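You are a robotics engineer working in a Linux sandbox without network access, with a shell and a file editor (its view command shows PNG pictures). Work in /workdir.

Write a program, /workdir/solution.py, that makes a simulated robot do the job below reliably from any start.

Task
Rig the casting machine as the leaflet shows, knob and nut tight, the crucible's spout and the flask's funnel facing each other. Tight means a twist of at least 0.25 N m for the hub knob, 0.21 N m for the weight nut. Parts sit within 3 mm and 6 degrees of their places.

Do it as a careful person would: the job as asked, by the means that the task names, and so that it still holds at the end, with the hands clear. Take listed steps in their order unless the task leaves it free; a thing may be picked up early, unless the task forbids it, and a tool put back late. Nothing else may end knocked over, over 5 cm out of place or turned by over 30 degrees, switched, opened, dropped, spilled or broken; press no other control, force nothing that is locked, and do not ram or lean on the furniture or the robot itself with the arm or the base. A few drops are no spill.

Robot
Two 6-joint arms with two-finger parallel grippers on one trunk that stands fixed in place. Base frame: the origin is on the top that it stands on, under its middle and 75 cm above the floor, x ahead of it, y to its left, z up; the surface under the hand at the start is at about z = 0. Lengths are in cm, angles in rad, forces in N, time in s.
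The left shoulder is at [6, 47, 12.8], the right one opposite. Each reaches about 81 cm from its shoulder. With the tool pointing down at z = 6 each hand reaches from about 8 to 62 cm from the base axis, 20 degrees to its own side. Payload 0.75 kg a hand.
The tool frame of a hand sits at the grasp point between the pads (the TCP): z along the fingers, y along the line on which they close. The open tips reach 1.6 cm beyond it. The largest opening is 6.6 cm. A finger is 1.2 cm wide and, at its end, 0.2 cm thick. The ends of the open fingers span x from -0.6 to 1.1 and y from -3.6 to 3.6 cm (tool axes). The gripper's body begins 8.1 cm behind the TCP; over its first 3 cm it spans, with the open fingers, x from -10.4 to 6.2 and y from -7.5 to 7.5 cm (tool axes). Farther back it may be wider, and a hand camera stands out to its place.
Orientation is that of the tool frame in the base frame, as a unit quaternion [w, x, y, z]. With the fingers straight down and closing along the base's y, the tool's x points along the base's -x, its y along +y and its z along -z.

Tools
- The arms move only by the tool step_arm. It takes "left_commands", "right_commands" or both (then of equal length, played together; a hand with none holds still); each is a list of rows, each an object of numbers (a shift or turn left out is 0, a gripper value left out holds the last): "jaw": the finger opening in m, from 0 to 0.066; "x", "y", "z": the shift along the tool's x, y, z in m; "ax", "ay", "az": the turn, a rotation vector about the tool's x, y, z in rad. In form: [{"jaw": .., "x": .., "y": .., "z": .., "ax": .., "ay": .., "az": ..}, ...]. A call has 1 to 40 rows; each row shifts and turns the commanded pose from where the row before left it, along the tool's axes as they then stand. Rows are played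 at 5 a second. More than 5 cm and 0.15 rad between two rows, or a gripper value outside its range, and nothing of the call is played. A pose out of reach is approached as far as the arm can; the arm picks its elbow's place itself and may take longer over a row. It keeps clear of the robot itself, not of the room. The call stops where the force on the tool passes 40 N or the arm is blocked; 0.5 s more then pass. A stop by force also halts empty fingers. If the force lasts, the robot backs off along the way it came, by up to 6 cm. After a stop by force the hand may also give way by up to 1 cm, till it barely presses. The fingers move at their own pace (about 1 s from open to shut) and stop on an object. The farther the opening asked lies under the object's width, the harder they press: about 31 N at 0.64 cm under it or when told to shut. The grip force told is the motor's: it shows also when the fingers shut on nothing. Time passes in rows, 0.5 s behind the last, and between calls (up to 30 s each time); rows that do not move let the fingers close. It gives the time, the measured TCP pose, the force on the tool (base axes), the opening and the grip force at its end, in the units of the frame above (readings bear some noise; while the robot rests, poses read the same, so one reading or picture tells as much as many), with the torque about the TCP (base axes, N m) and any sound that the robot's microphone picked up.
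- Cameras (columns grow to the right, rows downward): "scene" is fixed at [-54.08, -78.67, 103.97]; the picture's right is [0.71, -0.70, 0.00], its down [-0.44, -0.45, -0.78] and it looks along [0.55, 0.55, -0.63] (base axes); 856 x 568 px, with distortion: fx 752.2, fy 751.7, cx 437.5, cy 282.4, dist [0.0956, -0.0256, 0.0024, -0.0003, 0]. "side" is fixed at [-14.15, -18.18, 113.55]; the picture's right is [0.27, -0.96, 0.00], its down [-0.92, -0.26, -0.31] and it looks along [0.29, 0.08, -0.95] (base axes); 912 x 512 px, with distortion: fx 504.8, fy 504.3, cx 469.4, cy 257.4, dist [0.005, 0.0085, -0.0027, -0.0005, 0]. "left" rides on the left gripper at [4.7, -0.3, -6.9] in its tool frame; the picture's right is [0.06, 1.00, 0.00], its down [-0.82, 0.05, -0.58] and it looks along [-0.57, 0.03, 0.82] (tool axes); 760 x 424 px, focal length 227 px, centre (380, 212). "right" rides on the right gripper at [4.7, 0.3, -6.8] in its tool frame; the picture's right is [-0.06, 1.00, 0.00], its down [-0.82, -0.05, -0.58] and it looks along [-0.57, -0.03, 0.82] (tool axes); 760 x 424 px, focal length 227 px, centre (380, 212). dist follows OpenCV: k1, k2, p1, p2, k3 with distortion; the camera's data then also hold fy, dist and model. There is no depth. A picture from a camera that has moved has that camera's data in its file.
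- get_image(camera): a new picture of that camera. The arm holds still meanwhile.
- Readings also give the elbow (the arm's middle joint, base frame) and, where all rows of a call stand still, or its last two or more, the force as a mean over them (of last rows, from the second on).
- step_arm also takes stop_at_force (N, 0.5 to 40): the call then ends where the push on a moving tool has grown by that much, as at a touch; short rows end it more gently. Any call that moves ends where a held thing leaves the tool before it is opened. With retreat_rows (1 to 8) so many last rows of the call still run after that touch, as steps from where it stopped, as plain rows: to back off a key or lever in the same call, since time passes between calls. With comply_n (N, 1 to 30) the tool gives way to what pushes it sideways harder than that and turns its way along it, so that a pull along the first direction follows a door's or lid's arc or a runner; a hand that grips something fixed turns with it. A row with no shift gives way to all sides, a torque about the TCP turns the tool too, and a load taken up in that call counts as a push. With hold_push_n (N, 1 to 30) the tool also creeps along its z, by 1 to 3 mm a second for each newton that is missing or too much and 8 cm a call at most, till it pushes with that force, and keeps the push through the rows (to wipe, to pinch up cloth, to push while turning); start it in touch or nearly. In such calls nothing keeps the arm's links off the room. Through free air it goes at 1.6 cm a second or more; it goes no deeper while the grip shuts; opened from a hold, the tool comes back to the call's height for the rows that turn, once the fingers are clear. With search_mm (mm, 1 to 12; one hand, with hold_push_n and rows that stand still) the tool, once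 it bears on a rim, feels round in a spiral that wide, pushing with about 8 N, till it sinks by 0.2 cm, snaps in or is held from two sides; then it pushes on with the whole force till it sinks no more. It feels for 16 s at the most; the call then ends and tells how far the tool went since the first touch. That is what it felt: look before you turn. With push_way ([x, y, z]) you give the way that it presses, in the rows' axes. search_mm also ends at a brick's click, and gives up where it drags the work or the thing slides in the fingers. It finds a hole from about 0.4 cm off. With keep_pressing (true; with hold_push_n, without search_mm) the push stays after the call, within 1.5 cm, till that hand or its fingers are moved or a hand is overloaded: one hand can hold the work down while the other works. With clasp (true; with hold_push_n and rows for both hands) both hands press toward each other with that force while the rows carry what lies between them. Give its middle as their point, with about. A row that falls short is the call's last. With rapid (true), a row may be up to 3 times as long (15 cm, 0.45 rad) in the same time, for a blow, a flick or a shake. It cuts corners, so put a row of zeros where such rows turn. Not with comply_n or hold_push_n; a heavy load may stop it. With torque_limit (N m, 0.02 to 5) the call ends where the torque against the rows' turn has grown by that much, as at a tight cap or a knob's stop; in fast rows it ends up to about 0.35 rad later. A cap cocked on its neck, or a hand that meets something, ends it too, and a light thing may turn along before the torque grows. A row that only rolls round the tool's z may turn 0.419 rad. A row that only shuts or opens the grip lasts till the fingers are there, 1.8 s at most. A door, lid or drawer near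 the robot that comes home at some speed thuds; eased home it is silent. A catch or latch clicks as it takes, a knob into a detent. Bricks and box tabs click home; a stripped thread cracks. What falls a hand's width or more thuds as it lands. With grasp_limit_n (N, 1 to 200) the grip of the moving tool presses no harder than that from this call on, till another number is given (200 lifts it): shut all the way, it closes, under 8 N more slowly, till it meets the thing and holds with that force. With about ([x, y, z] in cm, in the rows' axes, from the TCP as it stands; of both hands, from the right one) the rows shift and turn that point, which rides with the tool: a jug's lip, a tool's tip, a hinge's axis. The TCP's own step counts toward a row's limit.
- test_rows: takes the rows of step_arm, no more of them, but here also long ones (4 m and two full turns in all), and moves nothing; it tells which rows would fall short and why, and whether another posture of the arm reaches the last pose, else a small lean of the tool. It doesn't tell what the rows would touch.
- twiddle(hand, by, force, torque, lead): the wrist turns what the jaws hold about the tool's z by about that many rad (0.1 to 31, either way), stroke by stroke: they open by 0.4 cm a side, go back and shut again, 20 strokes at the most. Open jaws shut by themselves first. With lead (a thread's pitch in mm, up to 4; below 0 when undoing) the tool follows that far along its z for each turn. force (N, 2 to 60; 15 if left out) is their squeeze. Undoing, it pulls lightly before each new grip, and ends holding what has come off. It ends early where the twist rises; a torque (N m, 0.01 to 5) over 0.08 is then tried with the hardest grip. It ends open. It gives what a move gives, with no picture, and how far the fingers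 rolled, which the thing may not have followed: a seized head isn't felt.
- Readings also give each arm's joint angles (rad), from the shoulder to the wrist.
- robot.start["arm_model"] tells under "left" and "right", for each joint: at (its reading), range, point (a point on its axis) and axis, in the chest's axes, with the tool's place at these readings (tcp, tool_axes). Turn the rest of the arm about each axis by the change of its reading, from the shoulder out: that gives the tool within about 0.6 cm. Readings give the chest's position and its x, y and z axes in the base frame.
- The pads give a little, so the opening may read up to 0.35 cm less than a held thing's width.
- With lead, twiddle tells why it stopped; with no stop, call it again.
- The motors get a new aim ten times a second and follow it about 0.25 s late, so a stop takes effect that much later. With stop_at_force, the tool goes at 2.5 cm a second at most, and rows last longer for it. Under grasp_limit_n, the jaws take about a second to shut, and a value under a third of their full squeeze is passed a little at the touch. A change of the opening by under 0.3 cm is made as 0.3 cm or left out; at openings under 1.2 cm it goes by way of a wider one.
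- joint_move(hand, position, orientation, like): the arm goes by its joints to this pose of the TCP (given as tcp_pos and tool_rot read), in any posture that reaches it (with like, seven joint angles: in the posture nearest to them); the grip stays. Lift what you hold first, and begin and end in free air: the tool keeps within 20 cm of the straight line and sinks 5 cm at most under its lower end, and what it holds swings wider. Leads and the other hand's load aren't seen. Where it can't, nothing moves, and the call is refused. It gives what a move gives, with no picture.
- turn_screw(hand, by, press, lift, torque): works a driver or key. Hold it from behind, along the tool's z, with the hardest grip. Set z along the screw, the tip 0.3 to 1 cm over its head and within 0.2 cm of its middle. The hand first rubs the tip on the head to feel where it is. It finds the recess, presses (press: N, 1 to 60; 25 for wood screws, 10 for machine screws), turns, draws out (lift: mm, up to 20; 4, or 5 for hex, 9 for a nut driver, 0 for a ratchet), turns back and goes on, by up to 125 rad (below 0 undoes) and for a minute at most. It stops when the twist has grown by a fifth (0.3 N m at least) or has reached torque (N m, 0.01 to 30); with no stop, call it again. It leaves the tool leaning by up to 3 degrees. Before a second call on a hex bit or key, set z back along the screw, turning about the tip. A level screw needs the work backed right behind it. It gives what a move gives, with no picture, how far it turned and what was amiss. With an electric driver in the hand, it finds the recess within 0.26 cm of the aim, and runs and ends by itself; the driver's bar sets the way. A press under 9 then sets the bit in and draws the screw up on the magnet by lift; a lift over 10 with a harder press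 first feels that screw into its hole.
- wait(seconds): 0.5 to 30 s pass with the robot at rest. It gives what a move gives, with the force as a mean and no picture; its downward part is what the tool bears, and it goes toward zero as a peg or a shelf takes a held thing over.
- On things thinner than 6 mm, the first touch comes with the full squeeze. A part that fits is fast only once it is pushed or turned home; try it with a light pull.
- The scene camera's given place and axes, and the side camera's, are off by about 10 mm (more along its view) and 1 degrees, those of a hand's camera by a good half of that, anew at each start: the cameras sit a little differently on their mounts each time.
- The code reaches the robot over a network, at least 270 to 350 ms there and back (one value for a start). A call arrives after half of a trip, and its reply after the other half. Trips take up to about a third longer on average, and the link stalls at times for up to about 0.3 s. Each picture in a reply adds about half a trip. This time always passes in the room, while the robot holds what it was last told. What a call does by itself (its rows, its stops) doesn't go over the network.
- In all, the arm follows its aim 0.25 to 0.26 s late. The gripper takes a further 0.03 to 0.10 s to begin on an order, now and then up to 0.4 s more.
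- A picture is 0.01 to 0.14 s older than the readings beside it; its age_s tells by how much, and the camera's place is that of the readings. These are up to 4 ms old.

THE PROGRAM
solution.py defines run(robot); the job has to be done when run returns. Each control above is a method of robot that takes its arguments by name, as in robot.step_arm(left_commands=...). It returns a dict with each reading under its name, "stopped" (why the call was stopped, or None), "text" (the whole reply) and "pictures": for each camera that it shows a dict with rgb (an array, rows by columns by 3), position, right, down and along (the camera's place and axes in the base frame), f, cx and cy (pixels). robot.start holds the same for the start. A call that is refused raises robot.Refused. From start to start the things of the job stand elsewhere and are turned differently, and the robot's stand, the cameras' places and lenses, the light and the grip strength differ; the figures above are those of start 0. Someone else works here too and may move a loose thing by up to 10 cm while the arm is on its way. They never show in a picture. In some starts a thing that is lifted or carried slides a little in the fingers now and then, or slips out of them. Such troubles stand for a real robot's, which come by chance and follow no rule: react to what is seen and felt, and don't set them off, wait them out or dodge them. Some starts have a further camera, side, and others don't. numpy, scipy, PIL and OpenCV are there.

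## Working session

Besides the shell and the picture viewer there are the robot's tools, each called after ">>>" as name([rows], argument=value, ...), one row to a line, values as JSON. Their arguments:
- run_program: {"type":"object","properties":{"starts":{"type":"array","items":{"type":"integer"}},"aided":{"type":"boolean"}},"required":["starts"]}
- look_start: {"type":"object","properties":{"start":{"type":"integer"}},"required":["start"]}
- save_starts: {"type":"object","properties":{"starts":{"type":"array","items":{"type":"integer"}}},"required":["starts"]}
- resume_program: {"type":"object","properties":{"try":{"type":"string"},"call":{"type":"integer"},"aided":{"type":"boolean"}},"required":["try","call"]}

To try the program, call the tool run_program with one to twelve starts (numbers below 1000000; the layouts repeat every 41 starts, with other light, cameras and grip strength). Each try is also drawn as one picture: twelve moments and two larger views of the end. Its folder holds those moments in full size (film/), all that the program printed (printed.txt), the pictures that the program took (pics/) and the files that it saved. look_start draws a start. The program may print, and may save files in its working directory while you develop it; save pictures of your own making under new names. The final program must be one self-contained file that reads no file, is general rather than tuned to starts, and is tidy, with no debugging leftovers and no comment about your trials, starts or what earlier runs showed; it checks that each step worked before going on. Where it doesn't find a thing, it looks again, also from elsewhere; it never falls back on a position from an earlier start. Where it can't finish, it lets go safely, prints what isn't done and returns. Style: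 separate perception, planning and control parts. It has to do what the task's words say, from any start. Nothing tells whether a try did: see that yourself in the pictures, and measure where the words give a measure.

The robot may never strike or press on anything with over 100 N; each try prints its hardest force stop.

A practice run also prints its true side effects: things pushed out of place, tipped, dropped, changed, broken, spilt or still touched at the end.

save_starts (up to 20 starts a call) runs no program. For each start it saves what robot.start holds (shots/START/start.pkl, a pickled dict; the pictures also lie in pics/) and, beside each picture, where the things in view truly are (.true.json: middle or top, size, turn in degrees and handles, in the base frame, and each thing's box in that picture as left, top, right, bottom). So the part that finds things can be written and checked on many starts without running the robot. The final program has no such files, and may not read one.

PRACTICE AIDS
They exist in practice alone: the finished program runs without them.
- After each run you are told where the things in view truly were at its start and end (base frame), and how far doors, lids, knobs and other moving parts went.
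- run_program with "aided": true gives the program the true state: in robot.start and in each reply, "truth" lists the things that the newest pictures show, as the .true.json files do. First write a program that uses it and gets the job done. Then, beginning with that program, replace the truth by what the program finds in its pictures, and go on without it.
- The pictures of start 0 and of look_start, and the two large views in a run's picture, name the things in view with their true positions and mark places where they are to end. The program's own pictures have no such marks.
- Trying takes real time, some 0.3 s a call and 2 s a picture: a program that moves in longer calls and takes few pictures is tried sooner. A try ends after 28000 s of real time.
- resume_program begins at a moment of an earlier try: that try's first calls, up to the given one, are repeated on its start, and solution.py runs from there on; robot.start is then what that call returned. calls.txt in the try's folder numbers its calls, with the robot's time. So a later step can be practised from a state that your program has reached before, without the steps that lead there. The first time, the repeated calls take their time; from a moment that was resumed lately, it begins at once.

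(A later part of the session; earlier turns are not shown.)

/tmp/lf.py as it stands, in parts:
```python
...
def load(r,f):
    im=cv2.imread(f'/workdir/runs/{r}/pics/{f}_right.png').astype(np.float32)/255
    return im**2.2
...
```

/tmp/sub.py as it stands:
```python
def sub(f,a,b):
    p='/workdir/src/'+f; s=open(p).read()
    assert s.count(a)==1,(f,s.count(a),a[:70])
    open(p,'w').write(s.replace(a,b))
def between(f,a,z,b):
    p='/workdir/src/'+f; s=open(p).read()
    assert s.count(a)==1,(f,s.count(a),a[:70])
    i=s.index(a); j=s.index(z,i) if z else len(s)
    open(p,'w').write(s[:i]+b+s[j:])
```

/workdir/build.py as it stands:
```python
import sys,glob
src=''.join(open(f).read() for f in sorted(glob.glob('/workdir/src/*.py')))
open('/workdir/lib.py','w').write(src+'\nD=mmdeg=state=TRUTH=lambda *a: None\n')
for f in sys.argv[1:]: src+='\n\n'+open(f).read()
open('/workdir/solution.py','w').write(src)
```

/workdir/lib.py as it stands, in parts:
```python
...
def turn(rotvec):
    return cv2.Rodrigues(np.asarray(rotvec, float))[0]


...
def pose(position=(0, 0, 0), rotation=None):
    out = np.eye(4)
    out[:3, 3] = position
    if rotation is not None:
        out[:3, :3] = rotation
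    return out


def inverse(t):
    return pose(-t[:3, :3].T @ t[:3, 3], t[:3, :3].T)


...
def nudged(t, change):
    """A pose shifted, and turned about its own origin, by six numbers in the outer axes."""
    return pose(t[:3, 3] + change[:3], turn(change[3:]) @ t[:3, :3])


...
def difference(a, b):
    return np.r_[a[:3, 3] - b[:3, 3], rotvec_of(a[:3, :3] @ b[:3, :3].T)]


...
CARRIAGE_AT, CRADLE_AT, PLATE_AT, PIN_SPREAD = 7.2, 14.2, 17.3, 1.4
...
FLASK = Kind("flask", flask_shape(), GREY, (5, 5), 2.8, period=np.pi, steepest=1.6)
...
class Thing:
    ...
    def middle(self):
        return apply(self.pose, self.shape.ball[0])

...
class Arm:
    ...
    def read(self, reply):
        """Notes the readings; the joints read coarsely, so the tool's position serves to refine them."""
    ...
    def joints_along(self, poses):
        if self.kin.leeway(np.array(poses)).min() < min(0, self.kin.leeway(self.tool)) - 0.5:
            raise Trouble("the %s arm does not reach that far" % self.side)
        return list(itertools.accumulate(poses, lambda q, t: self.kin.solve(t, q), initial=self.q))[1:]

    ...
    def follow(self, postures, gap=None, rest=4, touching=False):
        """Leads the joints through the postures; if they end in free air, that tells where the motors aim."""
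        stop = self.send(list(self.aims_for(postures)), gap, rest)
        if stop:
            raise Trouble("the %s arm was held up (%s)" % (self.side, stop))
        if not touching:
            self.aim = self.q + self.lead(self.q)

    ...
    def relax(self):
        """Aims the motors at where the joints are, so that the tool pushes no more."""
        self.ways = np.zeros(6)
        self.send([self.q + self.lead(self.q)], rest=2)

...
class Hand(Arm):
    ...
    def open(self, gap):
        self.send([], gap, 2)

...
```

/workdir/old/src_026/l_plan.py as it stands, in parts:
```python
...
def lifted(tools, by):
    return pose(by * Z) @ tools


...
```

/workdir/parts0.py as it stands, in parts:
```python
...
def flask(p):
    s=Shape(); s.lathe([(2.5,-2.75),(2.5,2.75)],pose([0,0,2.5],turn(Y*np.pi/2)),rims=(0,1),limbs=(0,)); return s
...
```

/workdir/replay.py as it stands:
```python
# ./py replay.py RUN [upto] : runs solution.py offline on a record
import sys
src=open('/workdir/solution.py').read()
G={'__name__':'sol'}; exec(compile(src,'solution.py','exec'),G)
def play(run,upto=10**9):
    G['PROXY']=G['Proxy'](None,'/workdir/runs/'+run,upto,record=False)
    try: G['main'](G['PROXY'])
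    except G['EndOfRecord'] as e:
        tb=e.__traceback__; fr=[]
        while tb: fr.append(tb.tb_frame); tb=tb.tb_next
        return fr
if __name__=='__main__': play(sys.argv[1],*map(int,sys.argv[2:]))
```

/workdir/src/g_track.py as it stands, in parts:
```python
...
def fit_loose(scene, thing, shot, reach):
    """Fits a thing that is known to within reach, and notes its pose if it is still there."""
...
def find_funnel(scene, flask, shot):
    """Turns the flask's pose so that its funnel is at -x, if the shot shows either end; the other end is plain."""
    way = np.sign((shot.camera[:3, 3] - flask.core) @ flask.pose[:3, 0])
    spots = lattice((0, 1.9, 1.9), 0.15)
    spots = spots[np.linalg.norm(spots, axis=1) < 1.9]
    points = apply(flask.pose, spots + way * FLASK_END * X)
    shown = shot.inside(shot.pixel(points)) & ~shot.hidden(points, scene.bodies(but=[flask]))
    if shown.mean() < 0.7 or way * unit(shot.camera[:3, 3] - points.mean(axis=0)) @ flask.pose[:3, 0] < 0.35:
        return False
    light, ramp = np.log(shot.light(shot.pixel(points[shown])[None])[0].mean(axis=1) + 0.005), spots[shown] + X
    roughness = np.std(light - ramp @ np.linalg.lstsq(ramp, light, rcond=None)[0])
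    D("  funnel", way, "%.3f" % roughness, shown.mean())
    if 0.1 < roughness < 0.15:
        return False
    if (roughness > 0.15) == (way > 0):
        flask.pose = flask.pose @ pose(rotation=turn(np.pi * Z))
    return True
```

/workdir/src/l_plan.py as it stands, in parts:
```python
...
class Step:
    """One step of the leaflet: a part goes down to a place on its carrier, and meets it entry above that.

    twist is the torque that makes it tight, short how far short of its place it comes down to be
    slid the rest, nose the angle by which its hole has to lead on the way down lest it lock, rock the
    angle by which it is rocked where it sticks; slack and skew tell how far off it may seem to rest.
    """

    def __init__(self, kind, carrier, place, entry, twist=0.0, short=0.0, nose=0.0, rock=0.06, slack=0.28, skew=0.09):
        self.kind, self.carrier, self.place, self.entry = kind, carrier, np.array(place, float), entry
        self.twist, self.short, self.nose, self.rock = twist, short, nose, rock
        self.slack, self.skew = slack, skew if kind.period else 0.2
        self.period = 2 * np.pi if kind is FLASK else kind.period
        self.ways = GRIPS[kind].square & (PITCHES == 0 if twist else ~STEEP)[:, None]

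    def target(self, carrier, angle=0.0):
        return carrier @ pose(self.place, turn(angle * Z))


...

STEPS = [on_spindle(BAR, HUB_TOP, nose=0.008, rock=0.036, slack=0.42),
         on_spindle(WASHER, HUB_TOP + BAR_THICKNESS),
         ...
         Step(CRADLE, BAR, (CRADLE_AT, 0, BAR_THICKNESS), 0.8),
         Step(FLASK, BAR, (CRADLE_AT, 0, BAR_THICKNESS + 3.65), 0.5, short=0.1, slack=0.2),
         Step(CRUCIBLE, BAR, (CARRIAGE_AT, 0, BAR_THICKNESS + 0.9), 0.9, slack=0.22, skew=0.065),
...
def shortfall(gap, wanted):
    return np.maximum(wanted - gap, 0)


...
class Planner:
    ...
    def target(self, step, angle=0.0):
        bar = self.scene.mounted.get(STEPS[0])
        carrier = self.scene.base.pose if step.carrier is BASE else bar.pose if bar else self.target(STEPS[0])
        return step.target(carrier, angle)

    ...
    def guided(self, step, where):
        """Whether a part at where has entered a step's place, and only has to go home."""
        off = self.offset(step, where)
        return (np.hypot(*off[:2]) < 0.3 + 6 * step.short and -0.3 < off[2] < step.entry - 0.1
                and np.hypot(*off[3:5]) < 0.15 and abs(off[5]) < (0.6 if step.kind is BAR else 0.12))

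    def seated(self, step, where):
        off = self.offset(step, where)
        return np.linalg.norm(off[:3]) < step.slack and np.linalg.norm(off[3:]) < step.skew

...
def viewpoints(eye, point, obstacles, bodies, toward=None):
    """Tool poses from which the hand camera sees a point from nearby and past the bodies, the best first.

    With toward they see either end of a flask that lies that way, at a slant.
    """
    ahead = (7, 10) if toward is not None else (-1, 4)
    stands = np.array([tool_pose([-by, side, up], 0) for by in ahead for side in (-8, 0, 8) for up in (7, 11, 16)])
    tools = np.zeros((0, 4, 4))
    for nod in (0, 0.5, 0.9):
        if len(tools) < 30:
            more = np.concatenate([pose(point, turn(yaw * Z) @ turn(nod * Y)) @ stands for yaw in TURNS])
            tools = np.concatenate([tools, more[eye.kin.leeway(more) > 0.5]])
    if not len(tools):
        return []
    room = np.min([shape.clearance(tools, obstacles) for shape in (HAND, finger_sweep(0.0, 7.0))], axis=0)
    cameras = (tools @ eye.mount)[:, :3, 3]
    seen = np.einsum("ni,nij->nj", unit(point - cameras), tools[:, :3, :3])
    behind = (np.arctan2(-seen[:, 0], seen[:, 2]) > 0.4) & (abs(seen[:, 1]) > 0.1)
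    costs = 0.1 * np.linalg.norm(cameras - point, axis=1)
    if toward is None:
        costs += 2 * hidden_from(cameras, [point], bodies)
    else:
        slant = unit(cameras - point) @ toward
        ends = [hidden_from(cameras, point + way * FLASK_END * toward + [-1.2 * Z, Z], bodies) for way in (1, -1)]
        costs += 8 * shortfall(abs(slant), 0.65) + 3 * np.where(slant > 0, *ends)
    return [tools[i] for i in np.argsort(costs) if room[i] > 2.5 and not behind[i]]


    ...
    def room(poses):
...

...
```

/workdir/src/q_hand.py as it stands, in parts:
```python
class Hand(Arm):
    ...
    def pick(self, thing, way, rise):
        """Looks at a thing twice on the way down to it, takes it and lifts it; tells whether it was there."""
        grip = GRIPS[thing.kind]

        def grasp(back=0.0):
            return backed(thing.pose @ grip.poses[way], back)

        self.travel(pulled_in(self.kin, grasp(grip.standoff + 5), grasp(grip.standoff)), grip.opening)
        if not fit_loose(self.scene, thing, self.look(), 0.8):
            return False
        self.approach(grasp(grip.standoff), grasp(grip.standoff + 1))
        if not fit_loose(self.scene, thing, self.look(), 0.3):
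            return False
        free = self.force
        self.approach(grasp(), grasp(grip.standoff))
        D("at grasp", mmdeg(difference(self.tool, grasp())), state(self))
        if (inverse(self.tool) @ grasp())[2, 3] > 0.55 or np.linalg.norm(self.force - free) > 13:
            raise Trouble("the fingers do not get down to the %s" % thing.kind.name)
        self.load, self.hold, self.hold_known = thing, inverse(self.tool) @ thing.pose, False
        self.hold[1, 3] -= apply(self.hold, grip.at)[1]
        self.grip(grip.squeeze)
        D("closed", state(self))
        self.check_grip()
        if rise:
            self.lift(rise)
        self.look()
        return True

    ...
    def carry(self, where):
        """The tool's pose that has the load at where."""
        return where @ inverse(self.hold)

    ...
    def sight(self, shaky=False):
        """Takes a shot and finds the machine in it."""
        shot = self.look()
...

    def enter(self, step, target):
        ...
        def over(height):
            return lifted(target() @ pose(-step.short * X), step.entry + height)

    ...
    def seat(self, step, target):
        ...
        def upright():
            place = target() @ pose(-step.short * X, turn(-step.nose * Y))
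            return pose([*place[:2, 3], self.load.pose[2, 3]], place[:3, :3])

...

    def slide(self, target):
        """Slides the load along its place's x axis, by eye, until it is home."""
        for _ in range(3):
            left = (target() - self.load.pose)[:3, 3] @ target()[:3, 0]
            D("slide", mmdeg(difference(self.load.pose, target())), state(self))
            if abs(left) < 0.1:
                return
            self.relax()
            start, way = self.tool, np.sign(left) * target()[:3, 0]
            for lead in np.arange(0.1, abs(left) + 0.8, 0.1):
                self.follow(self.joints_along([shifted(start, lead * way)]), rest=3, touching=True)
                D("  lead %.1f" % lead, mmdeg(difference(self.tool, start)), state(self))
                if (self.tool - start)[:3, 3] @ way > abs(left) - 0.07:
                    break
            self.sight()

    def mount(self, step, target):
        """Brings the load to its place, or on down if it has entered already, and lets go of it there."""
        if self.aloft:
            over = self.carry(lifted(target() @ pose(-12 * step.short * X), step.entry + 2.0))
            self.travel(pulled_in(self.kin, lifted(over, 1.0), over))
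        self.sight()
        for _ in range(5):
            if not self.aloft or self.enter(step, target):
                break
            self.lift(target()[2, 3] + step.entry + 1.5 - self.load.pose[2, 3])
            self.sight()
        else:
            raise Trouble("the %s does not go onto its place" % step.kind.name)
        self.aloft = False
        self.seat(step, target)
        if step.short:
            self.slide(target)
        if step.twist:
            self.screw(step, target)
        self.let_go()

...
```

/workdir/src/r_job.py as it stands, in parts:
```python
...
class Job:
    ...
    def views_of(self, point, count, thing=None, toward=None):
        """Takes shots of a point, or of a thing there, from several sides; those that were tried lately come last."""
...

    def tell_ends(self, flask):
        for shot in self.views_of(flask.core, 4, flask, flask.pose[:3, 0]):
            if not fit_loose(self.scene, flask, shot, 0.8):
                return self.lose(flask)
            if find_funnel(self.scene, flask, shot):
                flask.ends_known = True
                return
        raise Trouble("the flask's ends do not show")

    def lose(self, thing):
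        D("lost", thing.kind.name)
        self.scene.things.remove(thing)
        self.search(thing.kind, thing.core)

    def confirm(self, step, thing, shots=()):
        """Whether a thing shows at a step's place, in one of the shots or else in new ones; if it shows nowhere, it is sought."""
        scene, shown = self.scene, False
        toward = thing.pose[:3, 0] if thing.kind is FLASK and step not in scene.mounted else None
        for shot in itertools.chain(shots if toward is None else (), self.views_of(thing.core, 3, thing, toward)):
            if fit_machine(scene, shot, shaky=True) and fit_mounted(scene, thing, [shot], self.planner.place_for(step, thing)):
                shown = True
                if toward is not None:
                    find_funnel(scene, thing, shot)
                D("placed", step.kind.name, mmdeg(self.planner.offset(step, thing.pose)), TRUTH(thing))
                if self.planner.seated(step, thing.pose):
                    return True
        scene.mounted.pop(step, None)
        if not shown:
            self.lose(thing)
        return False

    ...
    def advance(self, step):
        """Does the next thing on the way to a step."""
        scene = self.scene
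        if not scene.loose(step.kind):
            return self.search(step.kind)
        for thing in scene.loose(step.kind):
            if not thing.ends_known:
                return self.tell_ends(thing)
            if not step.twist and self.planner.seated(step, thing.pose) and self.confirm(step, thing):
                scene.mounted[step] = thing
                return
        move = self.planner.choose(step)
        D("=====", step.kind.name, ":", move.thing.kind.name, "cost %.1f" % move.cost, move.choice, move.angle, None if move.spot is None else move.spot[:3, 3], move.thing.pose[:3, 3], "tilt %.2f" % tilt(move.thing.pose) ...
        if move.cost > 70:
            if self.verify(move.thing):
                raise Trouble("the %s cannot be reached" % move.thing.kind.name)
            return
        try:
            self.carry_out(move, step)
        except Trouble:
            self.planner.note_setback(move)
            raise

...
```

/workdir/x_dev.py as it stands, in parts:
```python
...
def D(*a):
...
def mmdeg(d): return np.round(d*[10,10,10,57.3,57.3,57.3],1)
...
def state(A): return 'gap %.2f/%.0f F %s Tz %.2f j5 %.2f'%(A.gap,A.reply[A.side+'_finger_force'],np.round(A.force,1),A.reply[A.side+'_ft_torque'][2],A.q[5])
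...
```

```bash
cd /workdir; python3 - <<'E'
import re,glob,pickle,numpy as np
for d in sorted(glob.glob('/workdir/runs/03[23]_start*')):
    L=open(d+'/log.txt').read()
    low=re.findall(r'\[(\d+)\] placed (casting arm|washer|hub knob|weight nut) \[([^\]]*)\]',L)
    marks={int(n):k for n,k,_ in low}; out=[]; n=-1; last=None; first=[v.split()[-1] for _,k,v in low if k=='casting arm']
    with open(d+'/record.pkl','rb') as f:
        while True:
            try: r=pickle.load(f)
            except EOFError: break
            n+=1
            if n and r[2].get('truth'):
                for t in r[2]['truth']:
                    if t['name']=='casting arm': last=t['yaw']
            if n in marks: out.append('%s %s'%(marks[n][:6],last))
    print(d[-11:],first,out,last)
E
awk '/===== cradle :/{f=1} f' runs/033_start27/log.txt | grep -v "steer\|held sup" | tail -45 | cut -c1-150 | head -40
```

```text
032_start16 ['0.6', '0.6'] ['castin -90.0', 'castin -90.0', 'washer -89.0', 'washer -89.0', 'washer -89.0', 'hub kn -90.0', 'weight -90.0'] -90.0
032_start17 ['0.6'] ['castin -90.0', 'washer -90.0', 'washer -90.0', 'hub kn -90.0', 'weight -90.0'] -90.0
032_start19 ['-0.2'] ['castin -90.0', 'washer -90.0', 'washer -90.0', 'hub kn -90.0', 'weight -90.0'] -90.0
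032_start20 ['0.2'] ['castin -90.0', 'washer -90.0', 'hub kn -90.0', 'weight -90.0'] -90.0
032_start21 ['-0.1', '0.'] ['castin -90.0', 'castin -90.0', 'washer -90.0', 'hub kn -90.0', 'weight -90.0'] -90.0
032_start22 ['0.1'] ['castin -90.0'] -90.0
032_start23 ['0.5'] ['castin -90.0', 'washer -90.0', 'hub kn -90.0', 'weight -90.0'] -90.0
/032_start6 ['1.1'] ['castin -89.0', 'washer -89.0', 'hub kn -89.0', 'weight -89.0'] -89.0
033_start22 ['0.1'] ['castin -90.0', 'washer -90.0', 'hub kn -90.0', 'weight -91.0'] -90.0
033_start24 ['-0.6'] ['castin -91.0', 'washer -91.0', 'hub kn -91.0', 'weight -91.0'] -91.0
033_start25 ['0.7'] ['castin -88.0', 'washer -88.0', 'hub kn -88.0', 'weight -88.0'] -88.0
033_start26 ['-0.3'] ['castin -90.0', 'washer -91.0', 'hub kn -91.0', 'weight -91.0'] -91.0
033_start27 ['0.9', '1.7'] ['castin -88.0', 'castin -88.0', 'washer -88.0', 'hub kn -88.0', 'weight -88.0'] -88.0
033_start28 ['-0.1'] ['castin -90.0', 'washer -90.0', 'washer -90.0', 'hub kn -89.0', 'weight -89.0'] -89.0
033_start29 ['-0.4'] ['castin -91.0', 'washer -91.0', 'hub kn -91.0', 'weight -91.0'] -91.0
033_start30 ['0.4'] ['castin -90.0', 'washer -90.0', 'hub kn -90.0', 'weight -90.0'] -90.0
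[743] TROUBLE the flask's ends do not show ['gap 6.60/0 F [-1.8  4.3 -0.5] Tz -0.01 j5 -2.16', 'gap 6.38/0 F [ 1.4 -0.2  1. ] Tz 0.01 j5 0.09']
[744] route 0.00 2 [43.98 -6.92 20.27]
[746]   loose flask sup 0.65 cov 1.00 n 87 [ 0.  -0.2 -0.2 -0.4  0.1  0.1]
[746] route 0.00 59 [47.96 -0.65 17.92]
[749]   loose flask sup 0.60 cov 0.98 n 118 [ 1.   0.1 -0.3 -0.6  0.3 -0.8]
[749] TROUBLE the flask's ends do not show ['gap 6.60/0 F [-0.1 -0.2  0.6] Tz -0.02 j5 2.06', 'gap 6.38/0 F [ 1.4 -0.2  1. ] Tz 0.01 j5 0.09']
[750] route 0.00 2 [48.07 -0.66 17.87]
[752]   loose flask sup 0.61 cov 0.99 n 120 [-0.2  0.7  0.3 -0.4  0.2  0.5]
[752] route 0.00 59 [46.07 -7.46 14.76]
[755]   loose flask sup 0.59 cov 0.99 n 112 [-0.3 -0.2  0.1  0.9 -2.1  0.6]
[755] TROUBLE the flask's ends do not show ['gap 6.60/0 F [-1.3  3.1 -0.3] Tz 0.06 j5 -2.16', 'gap 6.38/0 F [ 1.4 -0.2  1. ] Tz 0.01 j5 0.09']
[756] route 0.00 59 [48.93 -6.44 17.15]
[759]   loose flask sup 0.64 cov 1.00 n 129 [ 0.2  0.1  0.5  0.2 -0.2 -0.5]
[759] route 0.00 59 [42.23 -6.4  17.91]
[762]   loose flask sup 0.60 cov 1.00 n 96 [-0.7 -0.5 -0.3  0.1  1.4 -0.3]
[762] TROUBLE the flask's ends do not show ['gap 6.60/0 F [-1.6  3.6 -0.6] Tz 0.00 j5 -2.10', 'gap 6.38/0 F [ 1.4 -0.2  1. ] Tz 0.01 j5 0.09']
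[763] route 0.00 59 [48.98 -4.44 14.82]
[766]   loose flask sup 0.59 cov 1.00 n 138 [ 0.6  0.2 -0.3 -0.4  0.2  0.4]
[766] route 0.00 59 [42.18 -6.44 17.93]
[769]   loose flask sup 0.63 cov 0.97 n 93 [-0.4 -0.1  0.1  0.6 -0.2  0.1]
[769] TROUBLE the flask's ends do not show ['gap 6.60/0 F [-1.5  3.8 -0.7] Tz -0.02 j5 -2.09', 'gap 6.38/0 F [ 1.4 -0.2  1. ] Tz 0.01 j5 0.09']
[770] route 0.00 59 [46.94 -3.08 20.26]
[773]   loose flask sup 0.52 cov 1.00 n 109 [ 0.7  1.5  1.6 -3.3  1.8 -1.4]
[773] route 0.00 59 [45.98 -7.45 14.8 ]
[776]   loose flask sup 0.62 cov 0.98 n 114 [-0.7 -1.4 -1.4  1.8 -3.   1.5]
[776] TROUBLE the flask's ends do not show ['gap 6.60/0 F [-1.8  3.8 -0.4] Tz 0.03 j5 -2.16', 'gap 6.38/0 F [ 1.4 -0.2  1. ] Tz 0.01 j5 0.09']
[777] route 0.00 10 [44.31 -2.76 17.94]
[779]   loose flask sup 0.58 cov 0.98 n 117 [-0.4  0.7  1.5 -0.9  0.5  0.3]
[779] TROUBLE the flask's ends do not show ['gap 6.60/0 F [ 1.6 -2.8  0. ] Tz 0.00 j5 -2.89', 'gap 6.38/0 F [ 1.4 -0.2  1. ] Tz 0.01 j5 0.09']
[780] route 0.00 60 [47.94 -0.56 18.09]
[783]   loose flask sup 0.59 cov 1.00 n 119 [ 1.1 -0.2 -1.1  0.  -0.1 -0.3]
[783] route 0.00 59 [43.96 -6.83 20.44]
[786]   loose flask sup 0.62 cov 1.00 n 88 [-0.9  0.  -0.5  1.3 -0.7  0.4]
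[786] TROUBLE the flask's ends do not show ['gap 6.60/0 F [-1.9  4.4 -1.2] Tz 0.02 j5 -2.23', 'gap 6.38/0 F [ 1.4 -0.2  1. ] Tz 0.01 j5 0.09']
[787] route 0.00 59 [48.89 -6.4  17.17]
[790]   loose flask sup 0.61 cov 1.00 n 103 [ 0.8  0.2  0.6  0.9 -0.5 -0.6]
[790] route 0.00 59 [42.18 -6.36 17.93]
[793]   loose flask sup 0.60 cov 0.98 n 96 [-0.6 -0.5 -0.5 -0.7  0.6  0.1]
[793] TROUBLE the flask's ends do not show ['gap 6.60/0 F [-0.9  2.8 -0.1] Tz 0.00 j5 -2.09', 'gap 6.38/0 F [ 1.4 -0.2  1. ] Tz 0.01 j5 0.09']
[794] route 0.00 59 [49.   -4.4  14.83]
```

```bash
cd /workdir && cat > /tmp/e.py <<'E'
from sub import *
P='l_plan.py'; H='q_hand.py'; F='f_find.py'; J='r_job.py'; G='g_track.py'
sub(P,"""        costs += 8 * shortfall(abs(slant), 0.65) + 3 * np.where(slant > 0, *ends)
    return [tools[i] for i in np.argsort(costs) if room[i] > 2.5 and not behind[i]]""",
"""        costs += 8 * shortfall(abs(slant), 0.65) + 3 * np.where(slant > 0, *ends)
        useful &= abs(slant) > 0.48
    return [tools[i] for i in np.argsort(costs) if useful[i]]""")
sub(P,"""    behind = (np.arctan2(-seen[:, 0], seen[:, 2]) > 0.4) & (abs(seen[:, 1]) > 0.1)
""","""    behind_fingers = (np.arctan2(-seen[:, 0], seen[:, 2]) > 0.4) & (abs(seen[:, 1]) > 0.1)
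    useful = (room > 2.5) & ~behind_fingers
""")
between(J,"    def tell_ends(","    def lose(",'''    def tell_ends(self, flask):
        """Finds a flask's funnel, if its ends can be seen where it lies; tells whether it is still there."""
        for shot in self.views_of(flask.core, 4, flask, flask.pose[:3, 0]):
            if not fit_loose(self.scene, flask, shot, 0.8):
                return False
            find_funnel(self.scene, flask, shot)
            if flask.ends_known:
                break
        return True

''')
sub(J,"""            if not thing.ends_known:
                return self.tell_ends(thing)
""","""            if not (thing.ends_known or self.tell_ends(thing)):
                return self.lose(thing)
""")
sub(J,"                if self.planner.seated(step, thing.pose):\n","                if thing.ends_known and self.planner.seated(step, thing.pose):\n")
sub(G,"""        return False
    light, ramp""","""        return
    light, ramp""")
sub(G,"""    if 0.1 < roughness < 0.15:
        return False
    if (roughness > 0.15) == (way > 0):
        flask.pose = flask.pose @ pose(rotation=turn(np.pi * Z))
    return True
""","""    if not 0.1 < roughness < 0.15:
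        flask.pose, flask.ends_known = flask.pose @ pose(rotation=turn(np.pi * Z * ((roughness > 0.15) == (way > 0)))), True
""")
# trimming by eye
between(P,'    twist is the torque that makes it tight, short','        self.period = 2 * np.pi if kind is FLASK','''    twist is the torque that makes it tight, nose the angle by which its hole has to lead on the way
    down lest it lock, and rock the angle by which it is rocked where it sticks. play is the nudge by
    which it can still be moved once it is down, as much as takes it 1 cm; short tells how far short of
    its place it is brought there. slack and skew tell how far off it may seem to rest.
    """

    def __init__(self, kind, carrier, place, entry, twist=0.0, nose=0.0, rock=0.06, play=None, short=0.0, slack=0.28, skew=0.09):
        self.kind, self.carrier, self.place, self.entry = kind, carrier, np.array(place, float), entry
        self.twist, self.nose, self.rock, self.play, self.short = twist, nose, rock, play, short
        self.slack, self.skew = slack, skew if kind.period else 0.2
''')
sub(P,"nose=0.008, rock=0.036, slack=0.42)","nose=0.008, rock=0.036, play=np.eye(6)[5] / CRADLE_AT, slack=0.42)")
sub(P,"0.5, short=0.1, slack=0.2)","0.5, play=np.eye(6)[0], short=1.3, slack=0.2)")
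sub(P,"np.hypot(*off[:2]) < 0.3 + 6 * step.short and","np.hypot(*off[:2]) < 0.3 + step.short / 2 and")
sub(H,"return lifted(target() @ pose(-step.short * X), step.entry + height)","return lifted(target(), step.entry + height)")
sub(H,"place = target() @ pose(-step.short * X, turn(-step.nose * Y))","place = target() @ pose(rotation=turn(-step.nose * Y))")
sub(H,"pose(-12 * step.short * X)","pose(-step.short * X)")
sub(H,"""        if step.short:
            self.slide(target)""","""        if step.play is not None:
            self.centre(step.play, target)""")
between(H,'    def slide(self','    def mount(','''    def centre(self, play, target):
        """Moves the load within the play that it has at its place, by eye, until it is in the middle."""
        def off(where):
            return difference(inverse(target()) @ where, np.eye(4)) @ play / (play @ play)

        for _ in range(3):
            miss = off(self.load.pose)
            D("centre %.2f" % miss, mmdeg(difference(self.load.pose, target())), state(self))
            if abs(miss) < 0.1:
                return
            self.relax()
            start = self.tool @ self.hold
            for lead in np.arange(0.1, abs(miss) + 0.8, 0.1):
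                where = target() @ nudged(inverse(target()) @ start, -np.sign(miss) * lead * play)
                self.follow(self.joints_along([self.carry(where)]), rest=3, touching=True)
                D("  lead %.1f %.2f" % (lead, off(self.tool @ self.hold) - off(start)), state(self))
                if np.sign(miss) * (off(start) - off(self.tool @ self.hold)) > abs(miss) - 0.07:
                    break
            self.sight()

''')
E
./py /tmp/e.py; python3 build.py x_dev.py; for s in 22 24 25 26 28 29 30; do awk '/===== flask :/{f=1} /===== crucible :/{f=0} f' runs/033_start$s/log.txt | grep "hover\|slide\|placed\|entered" | cut -c1-60 | tr '\n' ' '; echo; done
```

```text
[760] hover [ 1.7 -0.1 -7.7  0.3 -0.1 -0.5] gap 4.93/21 F [  [762] hover [ 0.9 -0.2 -1.  -0.  -0.1 -0. ] gap 4.93/21 F [  [786] entered [ 0.5  0.1 -4.5 -0.5 -0.1  0.1] gap 4.93/21 F  [788] slide [-0.2  0.7  0.6 -0.3 -0.1  0. ] gap 4.93/21 F [0 [794] placed flask [-1.6 -0.4  2.8 -3.4  0.1 -0.8] ('truth', [796] placed flask [-0.8 -1.8  0.4 -1.9 -0.  -2.1] ('truth', [798] placed flask [-0.6 -2.1  0.1  1.2 -0.  -0.5] ('truth', [808] slide [-0.2 -0.3  0.4 -0.1 -0.2 -0.5] gap 4.93/21 F [- [814] placed flask [ 0.1 -2.  -0.9 -2.1 -0.  -2.3] ('truth', [816] placed flask [-0.5 -0.9  0.2 -1.4  0.  -1.9] ('truth', 
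[807] hover [ 0.6  1.6 -5.8  0.2 -0.2 -0.1] gap 4.94/30 F [  [809] hover [-0.4 -0.6 -1.7 -0.2  0.1 -0.1] gap 4.94/30 F [  [838] entered [ 0.4  0.2 -4.  -1.4  0.8  0. ] gap 4.94/29 F  [840] slide [ 0.5  3.1  0.5  0.1 -0.2 -0.1] gap 4.94/29 F [- [847] slide [ 1.5  0.9  1.8  0.4 -0.5  0.3] gap 4.94/30 F [  [853] placed flask [ 0.4 -0.1 -0.4 -2.4  0.1  0.2] ('truth', 
[742] hover [-0.8  2.1 -6.3 -0.1 -0.   0.1] gap 4.92/32 F [  [744] hover [-0.4 -1.1  0.6  0.1 -0.3  0.2] gap 4.92/33 F [- [779] entered [-0.1  0.4 -3.5 -1.5  0.9 -0.1] gap 4.92/33 F  [781] slide [ 0.1  3.7  1.  -0.  -0.4  0.3] gap 4.92/33 F [- [788] slide [-0.3 -0.   1.5 -0.  -0.5  0.4] gap 4.92/32 F [  [794] placed flask [-0.4 -1.4 -0.3 -2.4  0.   1. ] ('truth', 
[723] hover [-0.6  2.2 -6.4  0.2 -0.1  0.5] gap 4.93/33 F [- [725] hover [-2.1 -1.2 -1.3 -0.5  0.1  0.1] gap 4.93/33 F [  [764] entered [-0.2 -0.3 -3.3 -1.8  0.   0.5] gap 4.93/32 F  [766] slide [-0.4  1.7 -0.4  0.2 -0.6  0.1] gap 4.93/33 F [  [770] slide [-0.6  0.6  0.   0.3 -0.9  0.2] gap 4.93/33 F [  [776] placed flask [-0.7  0.5 -0.3 -2.   0.  -1.1] ('truth', 
[727] hover [ 0.8  2.  -4.8  0.7 -0.5 -0.1] gap 4.93/22 F [- [729] hover [-0.3  0.4 -1.  -0.1 -0.3 -0. ] gap 4.93/22 F [- [754] entered [-0.3  0.3 -3.9 -2.   0.4  0.2] gap 4.93/22 F  [756] slide [-0.6  3.6  0.4  0.  -0.4 -0.1] gap 4.93/22 F [  [763] slide [-1.3 -0.2  1.4  0.1 -0.5 -0.2] gap 4.93/22 F [  [769] placed flask [-0.5 -0.7 -0.6 -2.5 -0.  -0.7] ('truth', 
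[716] hover [-1.8 -2.1 -4.2 -0.3 -0.2 -0.4] gap 4.95/21 F [  [718] hover [ 1.3 -0.   0.3  0.  -0.2 -0.1] gap 4.95/21 F [  [752] entered [ 0.3  1.3 -3.2  0.4 -0.  -0.1] gap 4.95/21 F  [754] slide [ 0.4 -0.4  0.9 -0.3 -0.  -0. ] gap 4.95/21 F [0 [760] placed flask [ 0.1 -1.1 -0.9 -2.4  0.1  0.3] ('truth', 
[669] hover [-0.6  0.3 -2.5 -0.3 -0.1  0.1] gap 4.94/29 F [- [697] entered [-0.1 -0.7 -3.9 -1.8  0.6  0.2] gap 4.94/29 F  [699] slide [-0.2  3.   0.4  0.1 -0.4  0.1] gap 4.94/28 F [  [706] slide [-0.7  0.5  0.8  0.1 -0.6  0.1] gap 4.94/29 F [  [712] placed flask [-0.2  0.7  0.1 -1.5 -0.  -1.4] ('truth', 
```

```bash
cd /workdir && sed -i 's/short=1.3, slack=0.2)/short=1.3, slack=0.24)/' src/l_plan.py && python3 build.py x_dev.py && timeout 300 ./py replay.py 033_start30 110 | tail -5 | cut -c1-200
```

```text
[104]   loose washer sup 0.85 cov 0.83 n 119 [ 0.6  0.3  0.7 -0.   0.6 -0.1]
[105] at grasp [ 0.8  0.1  0.5  0.  -0.2 -0.1] gap 4.18/0 F [0.5 0.  0.8] Tz 0.00 j5 -2.37
[106] closed gap 2.90/29 F [0.2 0.3 3.4] Tz 0.01 j5 -2.38
[108]   held sup 0.71 n 117 [ 0.1 -0.1  0.1  0.3 -0.6  0. ] moved 0.72 n 117 [-0.6 -0.1  0.8  0.1  1.4  0. ]
[108] route 0.40 51 [32.18 12.19 14.54]
```

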